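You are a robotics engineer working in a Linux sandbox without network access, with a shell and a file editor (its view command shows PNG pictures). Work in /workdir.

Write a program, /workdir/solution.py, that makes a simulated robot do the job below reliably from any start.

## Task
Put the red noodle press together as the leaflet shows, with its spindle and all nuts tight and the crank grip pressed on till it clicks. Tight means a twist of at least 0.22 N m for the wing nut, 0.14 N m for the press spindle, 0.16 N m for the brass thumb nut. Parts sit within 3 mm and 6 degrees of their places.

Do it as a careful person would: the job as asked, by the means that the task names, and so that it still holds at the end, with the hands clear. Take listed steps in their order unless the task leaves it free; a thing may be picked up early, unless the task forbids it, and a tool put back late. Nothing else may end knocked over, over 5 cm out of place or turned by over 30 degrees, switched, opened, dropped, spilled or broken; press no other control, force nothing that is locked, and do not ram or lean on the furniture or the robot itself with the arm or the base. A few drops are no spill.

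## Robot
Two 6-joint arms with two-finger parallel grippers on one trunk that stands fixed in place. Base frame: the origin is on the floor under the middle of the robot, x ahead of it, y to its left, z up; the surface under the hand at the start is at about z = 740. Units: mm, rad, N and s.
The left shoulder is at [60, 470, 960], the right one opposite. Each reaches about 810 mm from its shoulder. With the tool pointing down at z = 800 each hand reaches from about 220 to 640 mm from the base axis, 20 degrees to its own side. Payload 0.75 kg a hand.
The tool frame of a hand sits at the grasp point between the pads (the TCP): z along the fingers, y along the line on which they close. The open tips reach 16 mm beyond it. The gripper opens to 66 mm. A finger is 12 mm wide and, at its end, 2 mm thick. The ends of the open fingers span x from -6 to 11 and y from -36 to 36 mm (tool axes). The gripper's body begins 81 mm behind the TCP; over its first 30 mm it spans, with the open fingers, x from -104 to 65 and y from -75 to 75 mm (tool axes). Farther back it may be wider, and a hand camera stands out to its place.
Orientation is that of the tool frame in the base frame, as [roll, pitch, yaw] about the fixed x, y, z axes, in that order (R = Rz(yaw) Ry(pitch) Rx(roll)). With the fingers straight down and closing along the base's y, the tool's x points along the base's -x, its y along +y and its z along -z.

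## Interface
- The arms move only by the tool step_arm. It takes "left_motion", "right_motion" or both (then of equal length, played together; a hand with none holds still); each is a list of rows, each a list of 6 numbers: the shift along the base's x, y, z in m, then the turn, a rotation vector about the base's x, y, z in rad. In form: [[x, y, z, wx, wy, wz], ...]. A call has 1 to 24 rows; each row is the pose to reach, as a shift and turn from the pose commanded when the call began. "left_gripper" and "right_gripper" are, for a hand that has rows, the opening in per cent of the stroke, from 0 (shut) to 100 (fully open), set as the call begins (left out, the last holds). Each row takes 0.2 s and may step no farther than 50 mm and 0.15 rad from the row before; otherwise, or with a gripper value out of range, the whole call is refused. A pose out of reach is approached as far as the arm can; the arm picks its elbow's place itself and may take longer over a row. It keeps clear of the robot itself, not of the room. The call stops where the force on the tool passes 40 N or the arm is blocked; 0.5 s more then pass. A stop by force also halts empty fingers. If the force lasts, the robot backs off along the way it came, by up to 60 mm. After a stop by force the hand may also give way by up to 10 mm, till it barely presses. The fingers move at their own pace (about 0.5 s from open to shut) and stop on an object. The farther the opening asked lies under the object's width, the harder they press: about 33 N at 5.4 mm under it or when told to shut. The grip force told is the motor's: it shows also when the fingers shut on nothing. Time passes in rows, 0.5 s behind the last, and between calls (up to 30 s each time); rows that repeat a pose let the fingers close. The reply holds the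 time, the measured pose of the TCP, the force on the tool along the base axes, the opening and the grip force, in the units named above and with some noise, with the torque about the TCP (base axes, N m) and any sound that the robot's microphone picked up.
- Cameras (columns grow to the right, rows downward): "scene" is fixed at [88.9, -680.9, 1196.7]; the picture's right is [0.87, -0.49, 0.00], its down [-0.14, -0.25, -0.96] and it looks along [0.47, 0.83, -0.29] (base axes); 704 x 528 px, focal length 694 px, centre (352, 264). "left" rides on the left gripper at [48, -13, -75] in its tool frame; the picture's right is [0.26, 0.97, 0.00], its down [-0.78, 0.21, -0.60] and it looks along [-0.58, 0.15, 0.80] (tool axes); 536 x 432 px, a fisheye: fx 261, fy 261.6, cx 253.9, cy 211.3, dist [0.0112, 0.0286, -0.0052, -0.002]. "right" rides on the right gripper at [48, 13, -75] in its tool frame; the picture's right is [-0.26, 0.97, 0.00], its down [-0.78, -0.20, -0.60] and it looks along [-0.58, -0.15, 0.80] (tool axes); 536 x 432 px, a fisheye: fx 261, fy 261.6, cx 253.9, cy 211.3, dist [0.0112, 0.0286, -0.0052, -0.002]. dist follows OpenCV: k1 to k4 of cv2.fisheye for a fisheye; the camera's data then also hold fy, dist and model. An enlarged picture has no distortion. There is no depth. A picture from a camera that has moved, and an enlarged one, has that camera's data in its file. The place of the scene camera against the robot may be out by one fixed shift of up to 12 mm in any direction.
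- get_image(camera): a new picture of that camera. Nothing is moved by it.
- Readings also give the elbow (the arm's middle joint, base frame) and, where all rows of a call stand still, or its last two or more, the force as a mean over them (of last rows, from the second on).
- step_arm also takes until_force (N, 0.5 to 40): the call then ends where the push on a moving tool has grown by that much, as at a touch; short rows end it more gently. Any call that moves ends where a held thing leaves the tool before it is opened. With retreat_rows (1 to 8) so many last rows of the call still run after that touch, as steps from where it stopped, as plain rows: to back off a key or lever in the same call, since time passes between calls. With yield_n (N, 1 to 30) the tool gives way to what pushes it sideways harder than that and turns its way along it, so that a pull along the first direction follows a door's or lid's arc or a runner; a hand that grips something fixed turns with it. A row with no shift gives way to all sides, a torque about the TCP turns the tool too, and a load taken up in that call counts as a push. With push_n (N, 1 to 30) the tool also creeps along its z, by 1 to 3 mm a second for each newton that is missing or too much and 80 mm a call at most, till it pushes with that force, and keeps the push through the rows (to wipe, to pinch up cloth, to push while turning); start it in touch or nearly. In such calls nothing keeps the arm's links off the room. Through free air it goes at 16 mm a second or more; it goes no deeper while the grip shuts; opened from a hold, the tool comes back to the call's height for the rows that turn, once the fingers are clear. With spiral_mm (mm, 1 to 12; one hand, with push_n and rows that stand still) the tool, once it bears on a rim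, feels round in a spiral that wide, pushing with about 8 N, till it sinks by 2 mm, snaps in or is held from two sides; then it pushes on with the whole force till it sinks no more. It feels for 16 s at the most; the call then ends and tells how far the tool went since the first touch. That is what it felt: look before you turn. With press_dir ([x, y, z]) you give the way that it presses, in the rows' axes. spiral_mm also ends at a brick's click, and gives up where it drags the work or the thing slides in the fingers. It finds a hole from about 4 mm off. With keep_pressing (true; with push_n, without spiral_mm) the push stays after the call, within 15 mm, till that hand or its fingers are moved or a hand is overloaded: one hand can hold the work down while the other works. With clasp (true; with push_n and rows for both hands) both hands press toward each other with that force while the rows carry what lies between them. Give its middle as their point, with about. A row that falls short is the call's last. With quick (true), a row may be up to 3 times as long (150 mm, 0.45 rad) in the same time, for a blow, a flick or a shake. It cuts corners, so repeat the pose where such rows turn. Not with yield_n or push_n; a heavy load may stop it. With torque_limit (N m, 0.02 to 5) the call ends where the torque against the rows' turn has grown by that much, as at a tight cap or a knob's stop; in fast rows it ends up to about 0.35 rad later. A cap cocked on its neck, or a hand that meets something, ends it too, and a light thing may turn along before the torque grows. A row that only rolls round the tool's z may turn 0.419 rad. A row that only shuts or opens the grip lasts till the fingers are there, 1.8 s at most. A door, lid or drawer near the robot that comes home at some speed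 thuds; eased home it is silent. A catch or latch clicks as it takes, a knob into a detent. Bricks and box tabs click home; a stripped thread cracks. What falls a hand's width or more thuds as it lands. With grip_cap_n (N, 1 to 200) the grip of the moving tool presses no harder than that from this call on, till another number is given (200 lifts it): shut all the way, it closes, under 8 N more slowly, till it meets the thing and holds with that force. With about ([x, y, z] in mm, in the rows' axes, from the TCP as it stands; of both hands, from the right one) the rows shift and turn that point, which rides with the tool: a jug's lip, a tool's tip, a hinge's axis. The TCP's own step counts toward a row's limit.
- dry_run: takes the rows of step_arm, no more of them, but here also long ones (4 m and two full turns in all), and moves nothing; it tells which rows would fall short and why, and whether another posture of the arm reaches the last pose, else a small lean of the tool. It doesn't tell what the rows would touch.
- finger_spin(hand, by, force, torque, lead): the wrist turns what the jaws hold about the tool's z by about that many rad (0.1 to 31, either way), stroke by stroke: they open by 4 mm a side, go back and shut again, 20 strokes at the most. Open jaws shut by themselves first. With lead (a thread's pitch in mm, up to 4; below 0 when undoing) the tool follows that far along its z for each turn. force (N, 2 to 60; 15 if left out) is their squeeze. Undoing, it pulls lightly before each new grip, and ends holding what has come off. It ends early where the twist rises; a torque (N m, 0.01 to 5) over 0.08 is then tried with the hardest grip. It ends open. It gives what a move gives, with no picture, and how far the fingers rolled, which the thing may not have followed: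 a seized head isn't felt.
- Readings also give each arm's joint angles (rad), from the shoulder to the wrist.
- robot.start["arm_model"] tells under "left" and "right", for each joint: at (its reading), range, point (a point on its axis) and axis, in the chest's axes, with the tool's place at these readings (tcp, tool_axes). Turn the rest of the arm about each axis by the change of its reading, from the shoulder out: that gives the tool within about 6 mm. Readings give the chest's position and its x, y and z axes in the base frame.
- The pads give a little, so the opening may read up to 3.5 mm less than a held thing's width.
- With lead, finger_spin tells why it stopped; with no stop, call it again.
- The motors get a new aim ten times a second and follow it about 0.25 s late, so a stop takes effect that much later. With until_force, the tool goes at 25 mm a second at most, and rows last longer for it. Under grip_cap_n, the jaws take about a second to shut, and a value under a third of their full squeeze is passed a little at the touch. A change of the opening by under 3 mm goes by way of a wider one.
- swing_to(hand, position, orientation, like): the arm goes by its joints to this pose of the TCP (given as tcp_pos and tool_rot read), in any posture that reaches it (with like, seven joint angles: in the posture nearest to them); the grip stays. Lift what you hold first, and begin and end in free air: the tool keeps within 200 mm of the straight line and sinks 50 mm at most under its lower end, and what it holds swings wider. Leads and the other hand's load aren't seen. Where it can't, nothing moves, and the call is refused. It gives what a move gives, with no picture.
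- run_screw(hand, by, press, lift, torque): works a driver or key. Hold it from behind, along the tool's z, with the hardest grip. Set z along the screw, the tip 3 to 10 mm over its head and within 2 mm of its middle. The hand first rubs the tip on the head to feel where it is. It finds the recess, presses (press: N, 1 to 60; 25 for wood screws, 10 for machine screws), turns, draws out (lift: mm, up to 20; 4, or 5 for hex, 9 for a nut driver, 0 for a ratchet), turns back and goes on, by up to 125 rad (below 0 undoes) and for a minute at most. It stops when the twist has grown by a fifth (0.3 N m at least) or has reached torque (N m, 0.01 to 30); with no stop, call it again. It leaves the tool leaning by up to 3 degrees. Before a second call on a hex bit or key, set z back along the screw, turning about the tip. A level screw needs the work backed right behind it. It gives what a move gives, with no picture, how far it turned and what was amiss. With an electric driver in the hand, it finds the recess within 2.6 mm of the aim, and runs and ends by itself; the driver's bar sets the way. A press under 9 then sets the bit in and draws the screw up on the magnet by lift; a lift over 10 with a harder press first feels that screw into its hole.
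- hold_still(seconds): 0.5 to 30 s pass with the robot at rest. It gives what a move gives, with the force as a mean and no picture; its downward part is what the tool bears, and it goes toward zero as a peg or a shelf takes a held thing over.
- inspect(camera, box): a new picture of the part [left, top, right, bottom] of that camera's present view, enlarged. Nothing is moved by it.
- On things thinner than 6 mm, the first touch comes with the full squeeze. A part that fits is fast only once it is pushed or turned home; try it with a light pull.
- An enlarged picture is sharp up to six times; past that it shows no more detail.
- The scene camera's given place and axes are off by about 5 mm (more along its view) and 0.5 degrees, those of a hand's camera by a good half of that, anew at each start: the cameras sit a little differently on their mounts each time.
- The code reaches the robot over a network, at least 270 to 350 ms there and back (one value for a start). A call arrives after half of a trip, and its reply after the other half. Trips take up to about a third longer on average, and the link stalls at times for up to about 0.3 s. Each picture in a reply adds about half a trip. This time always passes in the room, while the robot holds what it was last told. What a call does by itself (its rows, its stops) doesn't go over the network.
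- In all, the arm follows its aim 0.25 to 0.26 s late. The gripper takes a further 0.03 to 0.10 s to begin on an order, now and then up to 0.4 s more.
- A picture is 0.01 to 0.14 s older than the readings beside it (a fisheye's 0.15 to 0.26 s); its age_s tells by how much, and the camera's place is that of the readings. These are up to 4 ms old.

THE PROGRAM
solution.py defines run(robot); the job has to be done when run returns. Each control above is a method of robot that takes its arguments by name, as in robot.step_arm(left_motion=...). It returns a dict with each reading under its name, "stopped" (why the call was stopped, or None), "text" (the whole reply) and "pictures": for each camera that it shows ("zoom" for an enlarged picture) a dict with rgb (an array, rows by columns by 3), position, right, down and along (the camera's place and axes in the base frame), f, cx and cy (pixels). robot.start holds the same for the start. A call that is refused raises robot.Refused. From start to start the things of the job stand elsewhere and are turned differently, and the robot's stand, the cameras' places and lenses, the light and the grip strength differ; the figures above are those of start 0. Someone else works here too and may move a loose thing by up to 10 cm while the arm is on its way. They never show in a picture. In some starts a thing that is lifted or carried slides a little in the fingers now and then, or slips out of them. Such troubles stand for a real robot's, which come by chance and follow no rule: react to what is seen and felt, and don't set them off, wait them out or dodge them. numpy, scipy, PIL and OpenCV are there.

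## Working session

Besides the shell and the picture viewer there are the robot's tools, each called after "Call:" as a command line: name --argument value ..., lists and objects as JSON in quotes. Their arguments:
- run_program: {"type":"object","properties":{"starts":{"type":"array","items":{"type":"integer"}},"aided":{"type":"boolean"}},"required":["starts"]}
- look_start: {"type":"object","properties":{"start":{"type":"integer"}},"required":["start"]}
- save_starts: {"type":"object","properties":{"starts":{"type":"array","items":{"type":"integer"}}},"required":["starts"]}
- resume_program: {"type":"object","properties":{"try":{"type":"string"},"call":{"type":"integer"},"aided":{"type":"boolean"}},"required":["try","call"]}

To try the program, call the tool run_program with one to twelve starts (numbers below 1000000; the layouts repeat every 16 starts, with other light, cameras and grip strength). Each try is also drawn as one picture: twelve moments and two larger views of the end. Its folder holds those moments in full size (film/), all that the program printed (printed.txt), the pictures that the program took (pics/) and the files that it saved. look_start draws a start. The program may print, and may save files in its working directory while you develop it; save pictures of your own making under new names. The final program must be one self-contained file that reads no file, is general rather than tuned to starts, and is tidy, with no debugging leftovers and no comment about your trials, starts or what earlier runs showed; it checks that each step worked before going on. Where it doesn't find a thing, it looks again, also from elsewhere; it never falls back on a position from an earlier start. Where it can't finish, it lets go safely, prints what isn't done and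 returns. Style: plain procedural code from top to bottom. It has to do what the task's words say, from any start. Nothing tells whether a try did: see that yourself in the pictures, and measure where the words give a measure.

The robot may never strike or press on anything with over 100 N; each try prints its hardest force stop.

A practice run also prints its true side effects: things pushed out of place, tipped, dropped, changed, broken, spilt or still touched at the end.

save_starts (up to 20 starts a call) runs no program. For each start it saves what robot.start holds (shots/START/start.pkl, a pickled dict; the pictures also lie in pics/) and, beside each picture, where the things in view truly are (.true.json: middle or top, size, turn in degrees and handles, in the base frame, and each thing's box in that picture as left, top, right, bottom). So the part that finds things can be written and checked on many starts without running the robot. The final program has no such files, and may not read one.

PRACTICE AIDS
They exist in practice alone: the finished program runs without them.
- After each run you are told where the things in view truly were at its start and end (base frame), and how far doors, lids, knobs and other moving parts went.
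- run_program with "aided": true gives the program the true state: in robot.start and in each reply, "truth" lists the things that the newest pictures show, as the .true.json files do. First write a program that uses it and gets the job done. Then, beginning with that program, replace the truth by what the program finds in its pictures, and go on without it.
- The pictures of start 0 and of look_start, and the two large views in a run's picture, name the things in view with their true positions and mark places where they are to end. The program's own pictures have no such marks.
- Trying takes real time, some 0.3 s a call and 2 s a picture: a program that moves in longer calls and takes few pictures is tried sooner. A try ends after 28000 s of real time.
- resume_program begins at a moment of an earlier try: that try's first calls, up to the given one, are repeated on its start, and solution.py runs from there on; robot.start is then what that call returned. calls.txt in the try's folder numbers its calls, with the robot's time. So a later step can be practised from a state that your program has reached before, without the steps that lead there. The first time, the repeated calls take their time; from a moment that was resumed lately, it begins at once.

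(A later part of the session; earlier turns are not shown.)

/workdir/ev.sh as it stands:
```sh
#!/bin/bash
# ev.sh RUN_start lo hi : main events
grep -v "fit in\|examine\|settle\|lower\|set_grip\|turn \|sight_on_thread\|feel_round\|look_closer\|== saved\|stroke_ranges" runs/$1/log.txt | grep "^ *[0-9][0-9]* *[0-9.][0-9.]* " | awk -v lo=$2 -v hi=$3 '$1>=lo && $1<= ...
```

Call:
run_program --starts '[112,114,115,116,117,118,119,120,121,122,126,127]'

```text
start 112: the program ran to its end; ended at 1762 s after 794 calls; force stops 0; side effects: none; picture: runs/029_start112/film.png
truly, at the start (base frame, mm): blue catch sieve middle [325.0, 9.0, 748.0], turned -79.0 degrees; brass noodle die middle [335.0, 213.0, 754.0], turned -142.0 degrees; orange sealing ring middle [622.0, 34.0, 743.0], turned -49.0 degrees; steel dough barrel middle [520.0, 233.0, 777.0], turned -99.0 degrees; white piston middle [522.0, 313.0, 757.0], turned 45.0 degrees; red cross head middle [341.0, 312.0, 750.0], turned 2.0 degrees; black hand wheel middle [558.0, -96.0, 755.0], turned 12.0 degrees; wing nut middle [432.0, 132.0, 751.0], turned 20.0 degrees; wing nut middle [448.0, -55.0, 751.0], turned -21.0 degrees; press spindle middle [451.0, -118.0, 811.0], turned -90.0 degrees; brass thumb nut middle [410.0, 203.0, 750.0], turned 5.0 degrees; wooden crank grip middle [269.0, 251.0, 758.0], turned 124.0 degrees; green cracker tub middle [331.0, -227.0, 774.0], turned -101.0 degrees; blue cracker tub middle [426.0, -227.0, 774.0], turned -83.0 degrees; red cracker tub middle [331.0, -315.0, 774.0], turned -110.0 degrees; yellow cracker tub middle [426.0, -315.0, 774.0], turned -92.0 degrees
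truly, at the end (base frame, mm): blue catch sieve middle [485.0, 76.0, 756.0], turned -91.0 degrees; brass noodle die middle [511.0, 77.0, 820.0], turned 14.0 degrees; orange sealing ring middle [512.0, 77.0, 825.0], turned -86.0 degrees; steel dough barrel middle [512.0, 77.0, 866.0], turned -109.0 degrees; white piston middle [512.0, 76.0, 901.0], turned -65.0 degrees; red cross head middle [512.0, 76.0, 950.0], turned 90.0 degrees; black hand wheel middle [512.0, 77.0, 1033.0], turned -71.0 degrees; wing nut middle [511.0, 135.0, 967.0], turned -127.0 degrees; wing nut middle [511.0, 19.0, 967.0], turned -16.0 degrees; press spindle middle [512.0, 76.0, 987.0], turned -71.0 degrees; brass thumb nut middle [512.0, 76.0, 1050.0], turned 153.0 degrees; wooden crank grip middle [525.0, 38.0, 1047.0], turned -146.0 degrees; brown carton left bottom flap middle [324.0, -460.0, 748.0], turned to 0.0 degrees (shut 90.0, open 0.0); brown carton front bottom flap middle [320.0, -495.0, 742.0], turned to 0.0 degrees (shut 90.0, open 0.0); red cracker tub middle [331.0, -315.0, 774.0], turned -110.0 degrees; brown carton left wall middle [406.0, -460.0, 748.0], turned to 2.0 degrees (shut 90.0, open 0.0)
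truly, parts that move: brown carton left bottom flap turns from 90 (shut) to 0 (open) degrees: 0 at the start, 0 to 0 on the way, 0 at the end; brown carton front bottom flap turns from 90 (shut) to 0 (open) degrees: 0 at the start, 0 to 0 on the way, 0 at the end; brown carton left wall turns from 90 (shut) to 0 (open) degrees: 2 at the start, 2 to 2 on the way, 2 at the end
The noodle press is put together.

start 114: the program ran to its end; ended at 1091 s after 480 calls; force stops 0; side effects: none; picture: runs/029_start114/film.png
truly, at the start (base frame, mm): blue catch sieve middle [359.0, -6.0, 748.0], turned -80.0 degrees; brass noodle die middle [313.0, 192.0, 754.0], turned -10.0 degrees; orange sealing ring middle [383.0, 97.0, 743.0], turned 42.0 degrees; steel dough barrel middle [602.0, 260.0, 777.0], turned -154.0 degrees; white piston middle [453.0, 250.0, 757.0], turned -32.0 degrees; red cross head middle [329.0, 283.0, 750.0], turned -2.0 degrees; black hand wheel middle [541.0, -111.0, 755.0], turned 162.0 degrees; wing nut middle [318.0, -130.0, 751.0], turned 100.0 degrees; wing nut middle [642.0, 40.0, 751.0], turned 51.0 degrees; press spindle middle [451.0, -118.0, 811.0], turned -90.0 degrees; brass thumb nut middle [593.0, 186.0, 750.0], turned -60.0 degrees; wooden crank grip middle [457.0, -48.0, 758.0], turned 103.0 degrees; green cracker tub middle [331.0, -227.0, 774.0], turned -101.0 degrees; blue cracker tub middle [426.0, -227.0, 774.0], turned -83.0 degrees; red cracker tub middle [331.0, -315.0, 774.0], turned -110.0 degrees; yellow cracker tub middle [426.0, -315.0, 774.0], turned -92.0 degrees
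truly, at the end (base frame, mm): blue catch sieve middle [485.0, 76.0, 756.0], turned -90.0 degrees; brass noodle die middle [512.0, 77.0, 820.0], turned -81.0 degrees; orange sealing ring middle [513.0, 77.0, 825.0], turned 1.0 degrees; steel dough barrel middle [512.0, 77.0, 866.0], turned -165.0 degrees; white piston middle [513.0, 77.0, 901.0], turned -132.0 degrees; red cross head middle [511.0, 77.0, 950.0], turned -90.0 degrees; black hand wheel middle [541.0, -111.0, 755.0], turned 162.0 degrees; wing nut middle [511.0, 135.0, 967.0], turned 65.0 degrees; wing nut middle [638.0, 5.0, 751.0], turned 13.0 degrees; press spindle middle [452.0, -117.0, 811.0], turned -99.0 degrees; brass thumb nut middle [593.0, 186.0, 750.0], turned -60.0 degrees; wooden crank grip middle [457.0, -48.0, 758.0], turned 103.0 degrees; blue cracker tub middle [426.0, -227.0, 774.0], turned -83.0 degrees; green cracker tub middle [331.0, -227.0, 774.0], turned -101.0 degrees; purple cracker tub middle [521.0, -227.0, 774.0], turned -65.0 degrees; yellow cracker tub middle [426.0, -315.0, 774.0], turned -92.0 degrees
truly, parts that move: brown carton left bottom flap turns from 90 (shut) to 0 (open) degrees: 0 at the start, 0 to 0 on the way, 0 at the end; brown carton front bottom flap turns from 90 (shut) to 0 (open) degrees: 0 at the start, 0 to 0 on the way, 0 at the end; brown carton left wall turns from 90 (shut) to 0 (open) degrees: 2 at the start, 2 to 2 on the way, 2 at the end
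^^^^^^^^^^^^^^^^^^^^^^^^^^^^^^^^^^^^^^^
RuntimeError: gave up: wing nut 2: the wing nut isn't found

start 115: the program ran to its end; ended at 2461 s after 1087 calls; force stops 0; side effects: none; picture: runs/029_start115/film.png
truly, at the start (base frame, mm): blue catch sieve middle [322.0, 3.0, 748.0], turned 99.0 degrees; brass noodle die middle [308.0, 105.0, 754.0], turned -147.0 degrees; orange sealing ring middle [442.0, 127.0, 743.0], turned -91.0 degrees; steel dough barrel middle [348.0, -140.0, 777.0], turned 115.0 degrees; white piston middle [621.0, 18.0, 757.0], turned -139.0 degrees; red cross head middle [568.0, 155.0, 750.0], turned -153.0 degrees; black hand wheel middle [596.0, -220.0, 755.0], turned -89.0 degrees; wing nut middle [633.0, -71.0, 751.0], turned -170.0 degrees; wing nut middle [322.0, -200.0, 751.0], turned -180.0 degrees; press spindle middle [451.0, -218.0, 811.0], turned -90.0 degrees; brass thumb nut middle [432.0, 25.0, 750.0], turned 90.0 degrees; wooden crank grip middle [421.0, -117.0, 758.0], turned 154.0 degrees; green cracker tub middle [331.0, -327.0, 774.0], turned -101.0 degrees; blue cracker tub middle [426.0, -327.0, 774.0], turned -83.0 degrees; red cracker tub middle [331.0, -415.0, 774.0], turned -110.0 degrees; yellow cracker tub middle [426.0, -415.0, 774.0], turned -92.0 degrees
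truly, at the end (base frame, mm): blue catch sieve middle [485.0, -25.0, 756.0], turned -90.0 degrees; brass noodle die middle [512.0, -23.0, 820.0], turned 103.0 degrees; orange sealing ring middle [512.0, -23.0, 825.0], turned -134.0 degrees; steel dough barrel middle [511.0, -23.0, 866.0], turned 176.0 degrees; white piston middle [511.0, -23.0, 901.0], turned -75.0 degrees; red cross head middle [511.0, -22.0, 950.0], turned 89.0 degrees; black hand wheel middle [512.0, -22.0, 1033.0], turned -140.0 degrees; wing nut middle [511.0, -81.0, 967.0], turned -148.0 degrees; wing nut middle [511.0, 35.0, 967.0], turned -126.0 degrees; press spindle middle [511.0, -22.0, 987.0], turned -140.0 degrees; brass thumb nut middle [511.0, -22.0, 1050.0], turned 167.0 degrees; wooden crank grip middle [481.0, -48.0, 1047.0], turned -108.0 degrees; red cracker tub middle [331.0, -415.0, 774.0], turned -110.0 degrees; green cracker tub middle [331.0, -327.0, 774.0], turned -101.0 degrees; yellow cracker tub middle [426.0, -415.0, 774.0], turned -92.0 degrees; brown carton left bottom flap middle [324.0, -560.0, 748.0], turned to 0.0 degrees (shut 90.0, open 0.0)
truly, parts that move: brown carton left bottom flap turns from 90 (shut) to 0 (open) degrees: 0 at the start, 0 to 0 on the way, 0 at the end
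The noodle press is put together.

start 116: the program ran to its end; ended at 564 s after 271 calls; force stops 1, the hardest at 40 N; side effects: sp nut1 is still touched; picture: runs/029_start116/film.png
truly, at the start (base frame, mm): blue catch sieve middle [305.0, 82.0, 748.0], turned 17.0 degrees; brass noodle die middle [642.0, 143.0, 754.0], turned 156.0 degrees; orange sealing ring middle [410.0, 54.0, 743.0], turned 30.0 degrees; steel dough barrel middle [587.0, 230.0, 777.0], turned 95.0 degrees; white piston middle [493.0, 176.0, 757.0], turned 33.0 degrees; red cross head middle [455.0, 259.0, 750.0], turned 7.0 degrees; black hand wheel middle [613.0, -159.0, 755.0], turned 117.0 degrees; wing nut middle [375.0, -127.0, 751.0], turned -96.0 degrees; wing nut middle [488.0, -94.0, 751.0], turned -84.0 degrees; press spindle middle [501.0, -168.0, 811.0], turned -90.0 degrees; brass thumb nut middle [423.0, -54.0, 750.0], turned 53.0 degrees; wooden crank grip middle [399.0, -195.0, 758.0], turned -68.0 degrees; green cracker tub middle [381.0, -277.0, 774.0], turned -101.0 degrees; blue cracker tub middle [476.0, -277.0, 774.0], turned -83.0 degrees; red cracker tub middle [381.0, -365.0, 774.0], turned -110.0 degrees; yellow cracker tub middle [476.0, -365.0, 774.0], turned -92.0 degrees
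truly, at the end (base frame, mm): blue catch sieve middle [535.0, 25.0, 756.0], turned -90.0 degrees; brass noodle die middle [561.0, 26.0, 820.0], turned -170.0 degrees; orange sealing ring middle [561.0, 26.0, 825.0], turned 0.0 degrees; steel dough barrel middle [561.0, 26.0, 866.0], turned 55.0 degrees; white piston middle [561.0, 26.0, 901.0], turned -27.0 degrees; red cross head middle [562.0, 26.0, 950.0], turned -90.0 degrees; black hand wheel middle [613.0, -159.0, 755.0], turned 117.0 degrees; wing nut middle [375.0, -127.0, 751.0], turned -96.0 degrees; wing nut middle [561.0, 85.0, 974.0], turned 174.0 degrees; press spindle middle [501.0, -168.0, 811.0], turned -90.0 degrees; brass thumb nut middle [423.0, -54.0, 750.0], turned 53.0 degrees; wooden crank grip middle [399.0, -195.0, 758.0], turned -68.0 degrees; red cracker tub middle [381.0, -365.0, 774.0], turned -110.0 degrees; brown carton left bottom flap middle [374.0, -510.0, 748.0], turned to 0.0 degrees (shut 90.0, open 0.0); press leaflet middle [838.0, -76.0, 873.0], turned -81.0 degrees; brown carton front bottom flap middle [370.0, -545.0, 742.0], turned to 0.0 degrees (shut 90.0, open 0.0)
truly, parts that move: brown carton left bottom flap turns from 90 (shut) to 0 (open) degrees: 0 at the start, 0 to 0 on the way, 0 at the end; brown carton front bottom flap turns from 90 (shut) to 0 (open) degrees: 0 at the start, 0 to 0 on the way, 0 at the end
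^^^^^^^^^^^^^^^
RuntimeError: gave up: wing nut 1: the left hand was stopped: stopped in row 6 (lef

start 117: the program ran to its end; ended at 1786 s after 841 calls; force stops 5, the hardest at 40 N; side effects: sp top is still touched; picture: runs/029_start117/film.png
truly, at the start (base frame, mm): blue catch sieve middle [343.0, 90.0, 748.0], turned -16.0 degrees; brass noodle die middle [318.0, 219.0, 754.0], turned 157.0 degrees; orange sealing ring middle [640.0, 143.0, 743.0], turned -172.0 degrees; steel dough barrel middle [490.0, 241.0, 777.0], turned 75.0 degrees; white piston middle [395.0, 201.0, 757.0], turned -179.0 degrees; red cross head middle [350.0, 305.0, 750.0], turned 1.0 degrees; black hand wheel middle [622.0, -61.0, 755.0], turned 30.0 degrees; wing nut middle [361.0, -31.0, 751.0], turned 151.0 degrees; wing nut middle [439.0, 95.0, 751.0], turned 160.0 degrees; press spindle middle [451.0, -118.0, 811.0], turned -90.0 degrees; brass thumb nut middle [633.0, 78.0, 750.0], turned -107.0 degrees; wooden crank grip middle [450.0, -56.0, 758.0], turned 18.0 degrees; green cracker tub middle [331.0, -227.0, 774.0], turned -101.0 degrees; blue cracker tub middle [426.0, -227.0, 774.0], turned -83.0 degrees; red cracker tub middle [331.0, -315.0, 774.0], turned -110.0 degrees; yellow cracker tub middle [426.0, -315.0, 774.0], turned -92.0 degrees
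truly, at the end (base frame, mm): blue catch sieve middle [485.0, 76.0, 756.0], turned -90.0 degrees; brass noodle die middle [512.0, 77.0, 820.0], turned 86.0 degrees; orange sealing ring middle [512.0, 77.0, 825.0], turned -106.0 degrees; steel dough barrel middle [512.0, 77.0, 866.0], turned 45.0 degrees; white piston middle [512.0, 76.0, 901.0], turned -149.0 degrees; red cross head middle [512.0, 76.0, 950.0], turned -90.0 degrees; black hand wheel middle [512.0, 77.0, 1033.0], turned -46.0 degrees; wing nut middle [511.0, 19.0, 967.0], turned 143.0 degrees; wing nut middle [511.0, 135.0, 967.0], turned 157.0 degrees; press spindle middle [512.0, 76.0, 987.0], turned -46.0 degrees; brass thumb nut middle [511.0, 76.0, 1051.0], turned -48.0 degrees; wooden crank grip middle [450.0, -56.0, 758.0], turned 18.0 degrees; brown carton left bottom flap middle [324.0, -460.0, 748.0], turned to 0.0 degrees (shut 90.0, open 0.0); brown carton front bottom flap middle [320.0, -495.0, 742.0], turned to 0.0 degrees (shut 90.0, open 0.0); red cracker tub middle [331.0, -315.0, 774.0], turned -110.0 degrees; brown carton left wall middle [406.0, -460.0, 748.0], turned to 2.0 degrees (shut 90.0, open 0.0)
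truly, parts that move: brown carton left bottom flap turns from 90 (shut) to 0 (open) degrees: 0 at the start, 0 to 0 on the way, 0 at the end; brown carton front bottom flap turns from 90 (shut) to 0 (open) degrees: 0 at the start, 0 to 0 on the way, 0 at the end; brown carton left wall turns from 90 (shut) to 0 (open) degrees: 2 at the start, 2 to 2 on the way, 2 at the end
^^^^^^^^^^^^^^^
RuntimeError: gave up: thumb nut: the left hand was stopped: stopped in row 9 (left

start 118: the program ran to its end; ended at 2313 s after 1022 calls; force stops 0; side effects: none; picture: runs/029_start118/film.png
truly, at the start (base frame, mm): blue catch sieve middle [347.0, 53.0, 749.0], turned -19.0 degrees; brass noodle die middle [336.0, 193.0, 754.0], turned -88.0 degrees; orange sealing ring middle [334.0, 310.0, 743.0], turned -149.0 degrees; steel dough barrel middle [423.0, 231.0, 777.0], turned 47.0 degrees; white piston middle [601.0, 194.0, 757.0], turned 89.0 degrees; red cross head middle [259.0, 272.0, 750.0], turned 87.0 degrees; black hand wheel middle [592.0, -104.0, 755.0], turned 163.0 degrees; wing nut middle [311.0, -148.0, 751.0], turned -58.0 degrees; wing nut middle [430.0, -38.0, 751.0], turned 108.0 degrees; press spindle middle [451.0, -118.0, 811.0], turned -90.0 degrees; brass thumb nut middle [311.0, -61.0, 750.0], turned -41.0 degrees; wooden crank grip middle [605.0, 19.0, 758.0], turned -7.0 degrees; green cracker tub middle [331.0, -227.0, 774.0], turned -101.0 degrees; blue cracker tub middle [426.0, -227.0, 774.0], turned -83.0 degrees; red cracker tub middle [331.0, -315.0, 774.0], turned -110.0 degrees; yellow cracker tub middle [426.0, -315.0, 774.0], turned -92.0 degrees
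truly, at the end (base frame, mm): blue catch sieve middle [485.0, 77.0, 756.0], turned -92.0 degrees; brass noodle die middle [511.0, 77.0, 820.0], turned -159.0 degrees; orange sealing ring middle [511.0, 76.0, 825.0], turned -46.0 degrees; steel dough barrel middle [511.0, 76.0, 866.0], turned -15.0 degrees; white piston middle [511.0, 76.0, 901.0], turned 73.0 degrees; red cross head middle [510.0, 76.0, 950.0], turned -90.0 degrees; black hand wheel middle [510.0, 77.0, 1033.0], turned -60.0 degrees; wing nut middle [511.0, 19.0, 967.0], turned -42.0 degrees; wing nut middle [511.0, 135.0, 967.0], turned 128.0 degrees; press spindle middle [510.0, 76.0, 987.0], turned -63.0 degrees; brass thumb nut middle [510.0, 76.0, 1050.0], turned 84.0 degrees; wooden crank grip middle [530.0, 42.0, 1047.0], turned -56.0 degrees; brown carton left bottom flap middle [324.0, -460.0, 748.0], turned to 0.0 degrees (shut 90.0, open 0.0); brown carton front bottom flap middle [320.0, -495.0, 742.0], turned to 0.0 degrees (shut 90.0, open 0.0); red cracker tub middle [331.0, -315.0, 774.0], turned -110.0 degrees; brown carton left wall middle [406.0, -460.0, 748.0], turned to 2.0 degrees (shut 90.0, open 0.0)
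truly, parts that move: brown carton left bottom flap turns from 90 (shut) to 0 (open) degrees: 0 at the start, 0 to 0 on the way, 0 at the end; brown carton front bottom flap turns from 90 (shut) to 0 (open) degrees: 0 at the start, 0 to 0 on the way, 0 at the end; brown carton left wall turns from 90 (shut) to 0 (open) degrees: 2 at the start, 2 to 2 on the way, 2 at the end
The noodle press is put together.

start 119: the program ran to its end; ended at 2060 s after 939 calls; force stops 0; side effects: none; picture: runs/029_start119/film.png
truly, at the start (base frame, mm): blue catch sieve middle [308.0, 15.0, 748.0], turned 15.0 degrees; brass noodle die middle [412.0, -33.0, 754.0], turned -111.0 degrees; orange sealing ring middle [455.0, 210.0, 743.0], turned -80.0 degrees; steel dough barrel middle [587.0, 229.0, 777.0], turned 49.0 degrees; white piston middle [466.0, 295.0, 757.0], turned -134.0 degrees; red cross head middle [306.0, 257.0, 750.0], turned 122.0 degrees; black hand wheel middle [544.0, -118.0, 755.0], turned 68.0 degrees; wing nut middle [377.0, -129.0, 751.0], turned -79.0 degrees; wing nut middle [397.0, 121.0, 751.0], turned -48.0 degrees; press spindle middle [451.0, -118.0, 811.0], turned -90.0 degrees; brass thumb nut middle [611.0, 68.0, 750.0], turned 41.0 degrees; wooden crank grip middle [306.0, 161.0, 758.0], turned -85.0 degrees; green cracker tub middle [331.0, -227.0, 774.0], turned -101.0 degrees; blue cracker tub middle [426.0, -227.0, 774.0], turned -83.0 degrees; red cracker tub middle [331.0, -315.0, 774.0], turned -110.0 degrees; yellow cracker tub middle [426.0, -315.0, 774.0], turned -92.0 degrees
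truly, at the end (base frame, mm): blue catch sieve middle [485.0, 75.0, 756.0], turned -89.0 degrees; brass noodle die middle [512.0, 77.0, 820.0], turned -144.0 degrees; orange sealing ring middle [512.0, 76.0, 825.0], turned -90.0 degrees; steel dough barrel middle [512.0, 77.0, 866.0], turned 103.0 degrees; white piston middle [511.0, 77.0, 901.0], turned 147.0 degrees; red cross head middle [512.0, 77.0, 950.0], turned -90.0 degrees; black hand wheel middle [512.0, 77.0, 1033.0], turned 30.0 degrees; wing nut middle [511.0, 19.0, 967.0], turned -123.0 degrees; wing nut middle [511.0, 135.0, 967.0], turned -14.0 degrees; press spindle middle [512.0, 77.0, 987.0], turned -62.0 degrees; brass thumb nut middle [639.0, -36.0, 750.0], turned -119.0 degrees; wooden crank grip middle [306.0, 161.0, 758.0], turned -85.0 degrees; purple cracker tub middle [521.0, -227.0, 774.0], turned -65.0 degrees; blue cracker tub middle [426.0, -227.0, 774.0], turned -83.0 degrees; pink cracker tub middle [521.0, -315.0, 774.0], turned -74.0 degrees; green cracker tub middle [331.0, -227.0, 774.0], turned -101.0 degrees
truly, parts that move: brown carton left bottom flap turns from 90 (shut) to 0 (open) degrees: 0 at the start, 0 to 0 on the way, 0 at the end; brown carton front bottom flap turns from 90 (shut) to 0 (open) degrees: 0 at the start, 0 to 0 on the way, 0 at the end; brown carton left wall turns from 90 (shut) to 0 (open) degrees: 2 at the start, 2 to 2 on the way, 2 at the end
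^^^^^^^^^^^^^^^^^^^^^
RuntimeError: gave up: thumb nut: no grip can bring the thumb nut to its seat

start 120: the program ran to its end; ended at 1704 s after 702 calls; force stops 5, the hardest at 43 N; side effects: sp top is still touched; picture: runs/029_start120/film.png
truly, at the start (base frame, mm): blue catch sieve middle [303.0, 156.0, 749.0], turned 9.0 degrees; brass noodle die middle [308.0, 284.0, 754.0], turned 88.0 degrees; orange sealing ring middle [402.0, 171.0, 743.0], turned -64.0 degrees; steel dough barrel middle [597.0, 312.0, 777.0], turned -160.0 degrees; white piston middle [619.0, 424.0, 757.0], turned 126.0 degrees; red cross head middle [359.0, 362.0, 750.0], turned -12.0 degrees; black hand wheel middle [591.0, -20.0, 755.0], turned -172.0 degrees; wing nut middle [596.0, 165.0, 751.0], turned -99.0 degrees; wing nut middle [385.0, 261.0, 751.0], turned -132.0 degrees; press spindle middle [451.0, -18.0, 811.0], turned -90.0 degrees; brass thumb nut middle [370.0, 26.0, 750.0], turned -54.0 degrees; wooden crank grip middle [380.0, -34.0, 758.0], turned 65.0 degrees; green cracker tub middle [331.0, -127.0, 774.0], turned -101.0 degrees; red cracker tub middle [331.0, -215.0, 774.0], turned -110.0 degrees; blue cracker tub middle [426.0, -127.0, 774.0], turned -83.0 degrees; yellow cracker tub middle [426.0, -215.0, 774.0], turned -92.0 degrees
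truly, at the end (base frame, mm): blue catch sieve middle [485.0, 176.0, 756.0], turned -90.0 degrees; brass noodle die middle [511.0, 178.0, 820.0], turned -121.0 degrees; orange sealing ring middle [511.0, 178.0, 825.0], turned 30.0 degrees; steel dough barrel middle [511.0, 177.0, 866.0], turned -76.0 degrees; white piston middle [511.0, 177.0, 901.0], turned 35.0 degrees; red cross head middle [511.0, 176.0, 950.0], turned -90.0 degrees; black hand wheel middle [511.0, 176.0, 1033.0], turned 8.0 degrees; wing nut middle [511.0, 119.0, 967.0], turned -152.0 degrees; wing nut middle [511.0, 235.0, 967.0], turned 130.0 degrees; press spindle middle [511.0, 176.0, 987.0], turned -81.0 degrees; brass thumb nut middle [511.0, 176.0, 1050.0], turned -53.0 degrees; wooden crank grip middle [380.0, -34.0, 758.0], turned 65.0 degrees; brown carton back bottom flap middle [320.0, -545.0, 751.0], turned to 0.0 degrees (shut 90.0, open 0.0); brown carton front bottom flap middle [320.0, -395.0, 742.0], turned to 0.0 degrees (shut 90.0, open 0.0); brown carton left bottom flap middle [324.0, -360.0, 748.0], turned to 0.0 degrees (shut 90.0, open 0.0); press leaflet middle [804.0, 117.0, 873.0], turned -84.0 degrees
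truly, parts that move: brown carton back bottom flap turns from 90 (shut) to 0 (open) degrees: 0 at the start, 0 to 0 on the way, 0 at the end; brown carton front bottom flap turns from 90 (shut) to 0 (open) degrees: 0 at the start, 0 to 0 on the way, 0 at the end; brown carton left bottom flap turns from 90 (shut) to 0 (open) degrees: 0 at the start, 0 to 0 on the way, 0 at the end; brown carton back wall turns from 90 (shut) to 0 (open) degrees: 178 at the start, 178 to 178 on the way, 178 at the end
^^^^^^^^^^^^^^^
RuntimeError: gave up: thumb nut: the left hand was stopped: stopped in row 13 (lef

start 121: the program ran to its end; ended at 1599 s after 686 calls; force stops 0; side effects: none; picture: runs/029_start121/film.png
truly, at the start (base frame, mm): blue catch sieve middle [302.0, 239.0, 748.0], turned -171.0 degrees; brass noodle die middle [403.0, 291.0, 754.0], turned 151.0 degrees; orange sealing ring middle [602.0, 195.0, 743.0], turned -28.0 degrees; steel dough barrel middle [620.0, 306.0, 777.0], turned 113.0 degrees; white piston middle [541.0, 330.0, 757.0], turned -77.0 degrees; red cross head middle [370.0, 388.0, 750.0], turned -17.0 degrees; black hand wheel middle [561.0, 15.0, 755.0], turned -19.0 degrees; wing nut middle [289.0, 47.0, 751.0], turned 50.0 degrees; wing nut middle [381.0, 114.0, 751.0], turned -41.0 degrees; press spindle middle [451.0, -18.0, 811.0], turned -90.0 degrees; brass thumb nut middle [345.0, -22.0, 750.0], turned -4.0 degrees; wooden crank grip middle [366.0, 64.0, 758.0], turned -42.0 degrees; green cracker tub middle [331.0, -127.0, 774.0], turned -101.0 degrees; blue cracker tub middle [426.0, -127.0, 774.0], turned -83.0 degrees; red cracker tub middle [331.0, -215.0, 774.0], turned -110.0 degrees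; yellow cracker tub middle [426.0, -215.0, 774.0], turned -92.0 degrees
truly, at the end (base frame, mm): blue catch sieve middle [485.0, 177.0, 756.0], turned -89.0 degrees; brass noodle die middle [512.0, 176.0, 820.0], turned -69.0 degrees; orange sealing ring middle [511.0, 176.0, 825.0], turned 52.0 degrees; steel dough barrel middle [512.0, 176.0, 866.0], turned -147.0 degrees; white piston middle [512.0, 175.0, 901.0], turned -78.0 degrees; red cross head middle [510.0, 176.0, 950.0], turned -90.0 degrees; wing nut middle [511.0, 235.0, 967.0], turned 114.0 degrees; wing nut middle [511.0, 119.0, 967.0], turned -51.0 degrees; press spindle middle [510.0, 176.0, 987.0], turned -81.0 degrees; brass thumb nut middle [510.0, 176.0, 1050.0], turned 14.0 degrees; wooden crank grip middle [471.0, 168.0, 1047.0], turned -101.0 degrees; brown carton back bottom flap middle [320.0, -545.0, 751.0], turned to 0.0 degrees (shut 90.0, open 0.0); brown carton front bottom flap middle [320.0, -395.0, 742.0], turned to 0.0 degrees (shut 90.0, open 0.0); brown carton left bottom flap middle [324.0, -360.0, 748.0], turned to 0.0 degrees (shut 90.0, open 0.0); brown carton back wall middle [406.0, -545.0, 751.0], turned to 178.0 degrees (shut 90.0, open 0.0); brown carton middle [406.0, -395.0, 742.0], turned -90.0 degrees
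truly, parts that move: brown carton back bottom flap turns from 90 (shut) to 0 (open) degrees: 0 at the start, 0 to 0 on the way, 0 at the end; brown carton front bottom flap turns from 90 (shut) to 0 (open) degrees: 0 at the start, 0 to 0 on the way, 0 at the end; brown carton left bottom flap turns from 90 (shut) to 0 (open) degrees: 0 at the start, 0 to 0 on the way, 0 at the end; brown carton back wall turns from 90 (shut) to 0 (open) degrees: 178 at the start, 178 to 178 on the way, 178 at the end
The noodle press is put together.

start 122: the program ran to its end; ended at 2071 s after 917 calls; force stops 0; side effects: none; picture: runs/029_start122/film.png
truly, at the start (base frame, mm): blue catch sieve middle [394.0, 77.0, 748.0], turned 116.0 degrees; brass noodle die middle [404.0, 188.0, 754.0], turned -74.0 degrees; orange sealing ring middle [632.0, 79.0, 743.0], turned -8.0 degrees; steel dough barrel middle [586.0, 230.0, 777.0], turned -75.0 degrees; white piston middle [496.0, 285.0, 757.0], turned -160.0 degrees; red cross head middle [354.0, 294.0, 750.0], turned -3.0 degrees; black hand wheel middle [623.0, -85.0, 755.0], turned -112.0 degrees; wing nut middle [272.0, -84.0, 751.0], turned -99.0 degrees; wing nut middle [386.0, -139.0, 751.0], turned -60.0 degrees; press spindle middle [451.0, -118.0, 811.0], turned -90.0 degrees; brass thumb nut middle [386.0, -39.0, 750.0], turned -53.0 degrees; wooden crank grip middle [327.0, 169.0, 758.0], turned 132.0 degrees; green cracker tub middle [331.0, -227.0, 774.0], turned -101.0 degrees; blue cracker tub middle [426.0, -227.0, 774.0], turned -83.0 degrees; red cracker tub middle [331.0, -315.0, 774.0], turned -110.0 degrees; yellow cracker tub middle [426.0, -315.0, 774.0], turned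 -92.0 degrees
truly, at the end (base frame, mm): blue catch sieve middle [485.0, 75.0, 756.0], turned -90.0 degrees; brass noodle die middle [512.0, 77.0, 820.0], turned 77.0 degrees; orange sealing ring middle [512.0, 78.0, 825.0], turned 55.0 degrees; steel dough barrel middle [512.0, 77.0, 866.0], turned 6.0 degrees; white piston middle [513.0, 77.0, 901.0], turned 77.0 degrees; red cross head middle [512.0, 76.0, 950.0], turned -90.0 degrees; black hand wheel middle [512.0, 76.0, 1033.0], turned -68.0 degrees; wing nut middle [511.0, 19.0, 967.0], turned -18.0 degrees; wing nut middle [511.0, 135.0, 967.0], turned -51.0 degrees; press spindle middle [512.0, 76.0, 987.0], turned -71.0 degrees; brass thumb nut middle [512.0, 76.0, 1050.0], turned -69.0 degrees; wooden crank grip middle [527.0, 39.0, 1047.0], turned 74.0 degrees; brown carton left bottom flap middle [324.0, -460.0, 748.0], turned to 0.0 degrees (shut 90.0, open 0.0); brown carton front bottom flap middle [320.0, -495.0, 742.0], turned to 0.0 degrees (shut 90.0, open 0.0); red cracker tub middle [331.0, -315.0, 774.0], turned -110.0 degrees; brown carton left wall middle [406.0, -460.0, 748.0], turned to 2.0 degrees (shut 90.0, open 0.0)
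truly, parts that move: brown carton left bottom flap turns from 90 (shut) to 0 (open) degrees: 0 at the start, 0 to 0 on the way, 0 at the end; brown carton front bottom flap turns from 90 (shut) to 0 (open) degrees: 0 at the start, 0 to 0 on the way, 0 at the end; brown carton left wall turns from 90 (shut) to 0 (open) degrees: 2 at the start, 2 to 2 on the way, 2 at the end
The noodle press is put together.

start 126: the program ran to its end; ended at 1689 s after 753 calls; force stops 0; side effects: none; picture: runs/029_start126/film.png
truly, at the start (base frame, mm): blue catch sieve middle [321.0, -40.0, 748.0], turned -13.0 degrees; brass noodle die middle [307.0, 114.0, 754.0], turned -149.0 degrees; orange sealing ring middle [408.0, 130.0, 743.0], turned 138.0 degrees; steel dough barrel middle [499.0, 219.0, 777.0], turned 122.0 degrees; white piston middle [600.0, 146.0, 757.0], turned -8.0 degrees; red cross head middle [374.0, 240.0, 750.0], turned 3.0 degrees; black hand wheel middle [567.0, -135.0, 755.0], turned 24.0 degrees; wing nut middle [346.0, -186.0, 751.0], turned -125.0 degrees; wing nut middle [458.0, -90.0, 751.0], turned 171.0 degrees; press spindle middle [451.0, -168.0, 811.0], turned -90.0 degrees; brass thumb nut middle [403.0, -73.0, 750.0], turned -74.0 degrees; wooden crank grip middle [416.0, -218.0, 758.0], turned -12.0 degrees; green cracker tub middle [331.0, -277.0, 774.0], turned -101.0 degrees; blue cracker tub middle [426.0, -277.0, 774.0], turned -83.0 degrees; red cracker tub middle [331.0, -365.0, 774.0], turned -110.0 degrees; purple cracker tub middle [521.0, -277.0, 774.0], turned -65.0 degrees
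truly, at the end (base frame, mm): blue catch sieve middle [485.0, 28.0, 756.0], turned -90.0 degrees; brass noodle die middle [512.0, 27.0, 820.0], turned 21.0 degrees; orange sealing ring middle [512.0, 28.0, 825.0], turned 88.0 degrees; steel dough barrel middle [512.0, 27.0, 866.0], turned 73.0 degrees; white piston middle [512.0, 27.0, 901.0], turned 63.0 degrees; red cross head middle [511.0, 26.0, 950.0], turned 89.0 degrees; black hand wheel middle [511.0, 26.0, 1033.0], turned 40.0 degrees; wing nut middle [511.0, 85.0, 967.0], turned -53.0 degrees; wing nut middle [511.0, -31.0, 967.0], turned -123.0 degrees; press spindle middle [511.0, 26.0, 987.0], turned 37.0 degrees; brass thumb nut middle [511.0, 26.0, 1050.0], turned -49.0 degrees; wooden crank grip middle [542.0, 52.0, 1047.0], turned -2.0 degrees; red cracker tub middle [331.0, -365.0, 774.0], turned -110.0 degrees; brown carton left bottom flap middle [324.0, -510.0, 748.0], turned to 0.0 degrees (shut 90.0, open 0.0); brown carton front bottom flap middle [320.0, -545.0, 742.0], turned to 0.0 degrees (shut 90.0, open 0.0); yellow cracker tub middle [426.0, -365.0, 774.0], turned -92.0 degrees
truly, parts that move: brown carton left bottom flap turns from 90 (shut) to 0 (open) degrees: 0 at the start, 0 to 0 on the way, 0 at the end; brown carton front bottom flap turns from 90 (shut) to 0 (open) degrees: 0 at the start, 0 to 0 on the way, 0 at the end
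The noodle press is put together.

start 127: the program ran to its end; ended at 1338 s after 539 calls; force stops 0; side effects: none; picture: runs/029_start127/film.png
truly, at the start (base frame, mm): blue catch sieve middle [389.0, 189.0, 748.0], turned -94.0 degrees; brass noodle die middle [350.0, 383.0, 754.0], turned 54.0 degrees; orange sealing ring middle [567.0, 395.0, 743.0], turned -163.0 degrees; steel dough barrel middle [621.0, 177.0, 777.0], turned 7.0 degrees; white piston middle [466.0, 340.0, 757.0], turned -42.0 degrees; red cross head middle [635.0, 305.0, 750.0], turned 89.0 degrees; black hand wheel middle [583.0, 44.0, 755.0], turned 147.0 degrees; wing nut middle [313.0, 79.0, 751.0], turned 80.0 degrees; wing nut middle [560.0, -47.0, 751.0], turned 164.0 degrees; press spindle middle [451.0, -18.0, 811.0], turned -90.0 degrees; brass thumb nut middle [411.0, 111.0, 750.0], turned -172.0 degrees; wooden crank grip middle [286.0, 166.0, 758.0], turned -164.0 degrees; green cracker tub middle [331.0, -127.0, 774.0], turned -101.0 degrees; blue cracker tub middle [426.0, -127.0, 774.0], turned -83.0 degrees; red cracker tub middle [331.0, -215.0, 774.0], turned -110.0 degrees; yellow cracker tub middle [426.0, -215.0, 774.0], turned -92.0 degrees
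truly, at the end (base frame, mm): blue catch sieve middle [485.0, 176.0, 756.0], turned -90.0 degrees; brass noodle die middle [512.0, 177.0, 820.0], turned -57.0 degrees; orange sealing ring middle [512.0, 177.0, 825.0], turned 147.0 degrees; steel dough barrel middle [511.0, 177.0, 866.0], turned 82.0 degrees; white piston middle [512.0, 177.0, 901.0], turned -32.0 degrees; red cross head middle [512.0, 177.0, 950.0], turned 90.0 degrees; black hand wheel middle [594.0, 7.0, 755.0], turned 175.0 degrees; wing nut middle [511.0, 235.0, 967.0], turned 149.0 degrees; wing nut middle [511.0, 119.0, 967.0], turned 149.0 degrees; press spindle middle [512.0, 177.0, 987.0], turned -82.0 degrees; brass thumb nut middle [411.0, 111.0, 750.0], turned -172.0 degrees; wooden crank grip middle [286.0, 166.0, 758.0], turned -164.0 degrees; blue cracker tub middle [426.0, -127.0, 774.0], turned -83.0 degrees; purple cracker tub middle [521.0, -127.0, 774.0], turned -65.0 degrees; green cracker tub middle [331.0, -127.0, 774.0], turned -101.0 degrees; yellow cracker tub middle [426.0, -215.0, 774.0], turned -92.0 degrees
truly, parts that move: brown carton back bottom flap turns from 90 (shut) to 0 (open) degrees: 0 at the start, 0 to 0 on the way, 0 at the end; brown carton front bottom flap turns from 90 (shut) to 0 (open) degrees: 0 at the start, 0 to 0 on the way, 0 at the end; brown carton left bottom flap turns from 90 (shut) to 0 (open) degrees: 0 at the start, 0 to 0 on the way, 0 at the end; brown carton back wall turns from 90 (shut) to 0 (open) degrees: 178 at the start, 178 to 178 on the way, 178 at the end
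^^^^^^^^^^^^^^^^^^^^^^^^^^^^^
RuntimeError: gave up: wheel: no grip can bring the wheel to its seat
```

```bash
cd /workdir; for s in 112 115 118 121 122 126; do echo == $s; grep -h -E "PRINT" runs/029_start$s/log.txt | cut -c1-150; done; echo; ./ev.sh 029_start116 225 300 170; ./ev.sh 029_start117 760 900 170;  ./ev.sh 029_start120 620 900 170
```

```text
== 112
  58  130.1 PRINT sieve: the sieve sits askew in the fingers
 794 1761.9 PRINT The noodle press is put together.
== 115
1040 2363.8 PRINT thumb nut: the thumb nut doesn't get tight
1087 2461.1 PRINT The noodle press is put together.
== 118
  97  214.6 PRINT barrel: the barrel was no longer where it had been
 268  562.6 PRINT wing nut 1: the left hand was stopped: stopped in row 11 (left hand): the held thing left the tool; the commanded pose is now the me
 350  777.3 PRINT wing nut 1: the left hand was stopped: stopped in row 21 (left hand): the held thing left the tool; the commanded pose is now the me
1022 2312.7 PRINT The noodle press is put together.
== 121
 686 1599.1 PRINT The noodle press is put together.
== 122
 198  428.4 PRINT piston: the left hand was stopped: stopped in row 11 (left hand): the held thing left the tool; the commanded pose is now the measur
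 749 1616.9 PRINT thumb nut: the fingers closed to 0 mm on the thumb nut
 917 2071.0 PRINT The noodle press is put together.
== 126
 753 1688.8 PRINT The noodle press is put together.

 225  455   find_again wing nut 1 [494,-91,740]
 225  455 TAKE wing nut 1 cost 5.9 right z[0,0,-1] at [494,-91,740] to [326,-62,740] False
 243  503 TAKE wing nut 1 cost 2.6 left z[-0,-0,-0] at [328,-61,740] to [565,88,956] [-0,-0,-159] True
 268  557 PRINT wing nut 1: the wing nut has shifted in the fingers
 269  557 PRINT wing nut 1: the wing nut isn't seen in the fingers
 270  557 PRINT wing nut 1: the wing nut isn't seen in the fingers
 271  564 STOPPED stopped in row 6 (left hand): the force on the tool passed its limit at 40 N (the readings are from after the stop); the commanded pose is now the measu
 271  564 PRINT wing nut 1: the left hand was stopped: stopped in row 6 (left hand): the force on the tool passed its limit at 40 N (the readings are from after the stop)
 271  564 Traceback (most recent call last):
 780 1659 STOPPED stopped in row 10 (left hand): the force on the tool passed its limit at 40 N (the readings are from after the stop); the commanded pose is now the meas
 780 1659 PRINT thumb nut: the left hand was stopped: stopped in row 10 (left hand): the force on the tool passed its limit at 40 N (the readings are from after the stop)
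 784 1665   sight_seated thumb nut True [-0,0,0] lean 0.4 yaw -49.2 
 794 1690 STOPPED stopped in row 8 (left hand): the force on the tool passed its limit at 40 N (the readings are from after the stop); the commanded pose is now the measu
 794 1690 PRINT thumb nut: the left hand was stopped: stopped in row 8 (left hand): the force on the tool passed its limit at 40 N (the readings are from after the stop);
 798 1696   sight_seated thumb nut True [-0,0,0] lean 0.3 yaw -5.1 
 809 1722 STOPPED stopped in row 9 (left hand): the force on the tool passed its limit at 40 N (the readings are from after the stop); the commanded pose is now the measu
 809 1722 PRINT thumb nut: the left hand was stopped: stopped in row 9 (left hand): the force on the tool passed its limit at 40 N (the readings are from after the stop);
 813 1728   sight_seated thumb nut True [-0,-0,0] lean 0.6 yaw 33.0 
 824 1753 STOPPED stopped in row 9 (left hand): the force on the tool passed its limit at 40 N (the readings are from after the stop); the commanded pose is now the measu
 824 1753 PRINT thumb nut: the left hand was stopped: stopped in row 9 (left hand): the force on the tool passed its limit at 40 N (the readings are from after the stop);
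 828 1759   sight_seated thumb nut True [-0,-0,0] lean 0.3 yaw 84.5 
 841 1786 STOPPED stopped in row 9 (left hand): the force on the tool passed its limit at 40 N (the readings are from after the stop); the commanded pose is now the measu
 841 1786 PRINT thumb nut: the left hand was stopped: stopped in row 9 (left hand): the force on the tool passed its limit at 40 N (the readings are from after the stop);
 841 1786 Traceback (most recent call last):
 651 1594 STOPPED stopped in row 13 (left hand): the force on the tool passed its limit at 41 N (the readings are from after the stop); the commanded pose is now the meas
 651 1594 PRINT thumb nut: the left hand was stopped: stopped in row 13 (left hand): the force on the tool passed its limit at 41 N (the readings are from after the stop)
 655 1599   sight_seated thumb nut True [-0,-0,1] lean 0.1 yaw -39.6 
 664 1619 STOPPED stopped in row 12 (left hand): the force on the tool passed its limit at 40 N (the readings are from after the stop); the commanded pose is now the meas
 664 1619 PRINT thumb nut: the left hand was stopped: stopped in row 12 (left hand): the force on the tool passed its limit at 40 N (the readings are from after the stop)
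 668 1626   sight_seated thumb nut True [0,-0,0] lean 0.3 yaw -14.8 
 675 1644 STOPPED stopped in row 13 (left hand): the force on the tool passed its limit at 40 N (the readings are from after the stop); the commanded pose is now the meas
 675 1644 PRINT thumb nut: the left hand was stopped: stopped in row 13 (left hand): the force on the tool passed its limit at 40 N (the readings are from after the stop)
 679 1651   sight_seated thumb nut True [0,-0,0] lean 0.4 yaw -12.8 
 691 1681 STOPPED stopped in row 13 (left hand): the force on the tool passed its limit at 43 N (the readings are from after the stop); the commanded pose is now the meas
 691 1681 PRINT thumb nut: the left hand was stopped: stopped in row 13 (left hand): the force on the tool passed its limit at 43 N (the readings are from after the stop)
 695 1686   sight_seated thumb nut True [0,-0,0] lean 0.5 yaw 72.6 
 702 1703 STOPPED stopped in row 13 (left hand): the force on the tool passed its limit at 43 N (the readings are from after the stop); the commanded pose is now the meas
 702 1703 PRINT thumb nut: the left hand was stopped: stopped in row 13 (left hand): the force on the tool passed its limit at 43 N (the readings are from after the stop)
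 702 1703 Traceback (most recent call last):
```

```bash
cd /workdir && L(){ awk -v lo=$2 -v hi=$3 '$1>=lo && $1<=hi' runs/$1/log.txt | grep -v "fit in" | cut -c1-${4:-130}; }; L 029_start117 715 796 | grep -E "turn|sight_on|stroke_r|STOP|TAKE"; echo; L 029_start120 600 666| grep -E "turn|sight_on|stroke_r|STOP|TAKE"
```

```text
 716 1456.0   sight_on_thread [-0.1, 1.7, 6.9] yaw 16
 717 1461.0   turn 105 F[-10.5, 4.6, -0.7] Mz0.06 w26.7 dz1.0 
 719 1465.5   sight_on_thread [-0.3, 1.6, 5.9] yaw 50
 720 1470.8   turn 105 F[-11.1, 5.7, 0.2] Mz0.04 w26.9 dz1.0 
 722 1475.0   sight_on_thread [-0.4, 1.6, 5.4] yaw 78
 723 1480.1   turn 105 F[-9.7, 3.9, -1.1] Mz0.09 w25.2 dz0.7 
 725 1484.6   sight_on_thread [-0.1, 1.4, 5.1] yaw 109
 726 1489.6   turn 105 F[-8.4, 3.7, -0.7] Mz0.09 w25.2 dz1.7 
 728 1494.0   sight_on_thread [-0.1, 1.6, 4.9] yaw 106
 729 1499.1   turn 105 F[-10.3, 4.6, -0.2] Mz0.08 w25.2 dz1.5 
 731 1503.5   sight_on_thread [-0.0, 1.5, 4.5] yaw 148
 732 1508.7   turn 105 F[-12.8, 5.3, -1.0] Mz0.06 w26.9 dz0.8 
 734 1513.2   sight_on_thread [-0.1, 1.5, 4.2] yaw -178
 735 1518.3   turn 105 F[-9.7, 2.1, -1.4] Mz0.09 w25.2 dz0.1 
 737 1522.8   sight_on_thread [-0.4, 1.5, 3.8] yaw -162
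 738 1527.8   turn 105 F[-9.6, 4.1, -0.4] Mz0.06 w25.2 dz0.7 
 740 1532.2   sight_on_thread [-0.5, 1.5, 3.7] yaw -120
 741 1537.3   turn 105 F[-9.6, 2.7, -2.5] Mz0.05 w26.9 dz1.1 
 743 1541.8   sight_on_thread [-0.2, 1.6, 3.2] yaw -87
 744 1546.8   turn 105 F[-9.7, 3.2, -0.5] Mz0.08 w26.5 dz0.5 
 746 1551.2   sight_on_thread [-0.1, 1.7, 2.7] yaw -62
 747 1556.2   turn 105 F[-9.8, 2.9, 0.9] Mz0.07 w25.2 dz1.3 
 749 1560.7   sight_on_thread [-0.3, 1.4, 2.5] yaw -28
 750 1565.8   turn 105 F[-9.1, 2.7, 0.1] Mz0.08 w26.5 dz1.0 
 752 1570.4   sight_on_thread [-0.3, 1.4, 2.0] yaw 6
 753 1575.5   turn 105 F[-10.6, 5.1, -0.8] Mz0.06 w26.9 dz-0.2 
 755 1580.0   sight_on_thread [-0.3, 1.6, 1.9] yaw 31
 756 1584.9   turn 105 F[-9.0, 3.5, 0.4] Mz0.09 w25.2 dz0.3 
 758 1589.3   sight_on_thread [-0.2, 1.6, 1.3] yaw 63
 759 1594.4   turn 105 F[-9.3, 4.2, -1.7] Mz0.08 w25.2 dz0.9 
 761 1598.8   sight_on_thread [-0.5, 1.6, 0.9] yaw 60
 762 1603.9   turn 105 F[-9.9, 2.8, 0.5] Mz0.05 w25.2 dz1.0 
 764 1608.1   sight_on_thread [-0.2, 1.5, 0.6] yaw 60
 765 1613.2   turn 105 F[-9.3, 3.1, -1.3] Mz0.06 w26.9 dz0.8 
 767 1617.6   sight_on_thread [-0.2, 1.5, 0.4] yaw 49
 768 1622.6   turn 105 F[-8.6, 2.1, -0.1] Mz0.08 w25.4 dz1.0 
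 770 1627.3   sight_on_thread [-0.4, 1.5, -0.0] yaw 67
 771 1632.3   turn 105 F[-9.5, 2.7, 0.4] Mz0.11 w25.2 dz1.9 
 773 1636.8   sight_on_thread [-0.2, 1.4, -0.2] yaw 105
 774 1641.8   turn 105 F[-6.1, -1.5, -2.9] Mz0.21 w25.6 dz0.8 
 776 1646.2   sight_on_thread [-0.1, 1.5, -0.6] yaw 127
 777 1651.5   turn 105 F[-3.4, -4.6, -0.9] Mz0.51 w24.6 dz1.3 
 779 1655.9   sight_on_thread [0.1, 1.4, -0.6] yaw 172
 780 1659.8 STOPPED stopped in row 10 (left hand): the force on the tool passed its limit at 40 N (the readings are from after the
 784 1665.9   stroke_ranges {'left': [55.0, 10.0, 105.0], 'right': [63.0, 70.0, 35.0]}
 789 1676.3   sight_on_thread [0.1, 1.5, -0.4] yaw 176
 791 1682.5   turn 105 F[-7.8, 0.0, -1.1] Mz0.47 w26.7 dz-0.7 
 793 1686.7   sight_on_thread [-0.0, 1.5, -0.5] yaw -143
 794 1690.1 STOPPED stopped in row 8 (left hand): the force on the tool passed its limit at 40 N (the readings are from after the 

 601 1410.5   sight_on_thread [-0.6, -0.4, 8.1] yaw -21
 603 1418.0   turn 135 F[-8.3, 1.5, -1.8] Mz0.05 w25.2 dz1.2 
 605 1423.3   sight_on_thread [-0.7, -0.6, 7.6] yaw 12
 606 1429.3   turn 135 F[-8.4, 2.1, 0.4] Mz0.09 w25.1 dz1.3 
 608 1434.9   sight_on_thread [-0.7, -0.7, 7.3] yaw 53
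 609 1441.1   turn 135 F[-8.5, 1.9, -0.3] Mz0.08 w25.1 dz2.1 
 611 1446.4   sight_on_thread [-0.6, -0.5, 6.5] yaw 57
 613 1453.6   turn 135 F[-8.2, 0.4, -1.8] Mz0.13 w25.0 dz1.2 
 615 1458.9   sight_on_thread [-0.5, -0.6, 6.3] yaw 101
 616 1465.1   turn 135 F[-9.4, 0.6, 0.3] Mz0.04 w25.0 dz0.3 
 618 1470.5   sight_on_thread [-0.9, -0.8, 5.7] yaw 143
 619 1476.7   turn 135 F[-7.6, -0.4, 0.1] Mz0.13 w25.0 dz1.2 
 621 1481.9   sight_on_thread [-0.8, -0.8, 5.2] yaw 150
 622 1488.2   turn 135 F[-8.1, 1.5, -0.3] Mz0.09 w25.1 dz1.0 
 624 1493.6   sight_on_thread [-0.6, -0.6, 4.9] yaw -168
 626 1500.8   turn 135 F[-9.8, 2.9, 1.0] Mz0.06 w25.1 dz1.6 
 628 1506.2   sight_on_thread [-0.7, -0.7, 4.2] yaw -122
 629 1512.6   turn 135 F[-8.9, 2.2, -0.2] Mz0.11 w25.0 dz1.0 
 631 1518.1   sight_on_thread [-0.6, -0.4, 3.6] yaw -123
 633 1525.3   turn 135 F[-9.6, 1.0, -2.0] Mz0.06 w25.1 dz0.9 
 635 1530.7   sight_on_thread [-0.6, -0.8, 3.2] yaw -123
 636 1537.2   turn 135 F[-9.5, 1.4, 1.0] Mz0.05 w25.1 dz-0.4 
 638 1542.7   sight_on_thread [-0.9, -0.9, 2.7] yaw -82
 639 1548.8   turn 135 F[-8.1, 2.0, 0.2] Mz0.10 w25.1 dz-0.4 
 641 1554.1   sight_on_thread [-0.7, -0.6, 2.4] yaw -77
 642 1560.8   turn 135 F[-8.4, 1.4, -0.1] Mz0.04 w25.1 dz0.1 
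 644 1566.1   sight_on_thread [-0.9, -0.6, 1.9] yaw -32
 645 1572.8   turn 135 F[-11.0, 1.9, 0.3] Mz0.12 w25.0 dz0.6 
 647 1577.9   sight_on_thread [-0.6, -0.7, 1.4] yaw -32
 648 1584.2   turn 135 F[-8.3, 1.7, -0.9] Mz0.15 w25.1 dz1.5 
 650 1589.5   sight_on_thread [-0.6, -0.6, 1.1] yaw -33
 651 1594.2 STOPPED stopped in row 13 (left hand): the force on the tool passed its limit at 41 N (the readings are from after the
 655 1599.8   stroke_ranges {'left': [55.0, 35.0, 135.0]}
 660 1611.6   sight_on_thread [-0.5, -0.6, 1.0] yaw -8
 664 1619.6 STOPPED stopped in row 12 (left hand): the force on the tool passed its limit at 40 N (the readings are from after the
```

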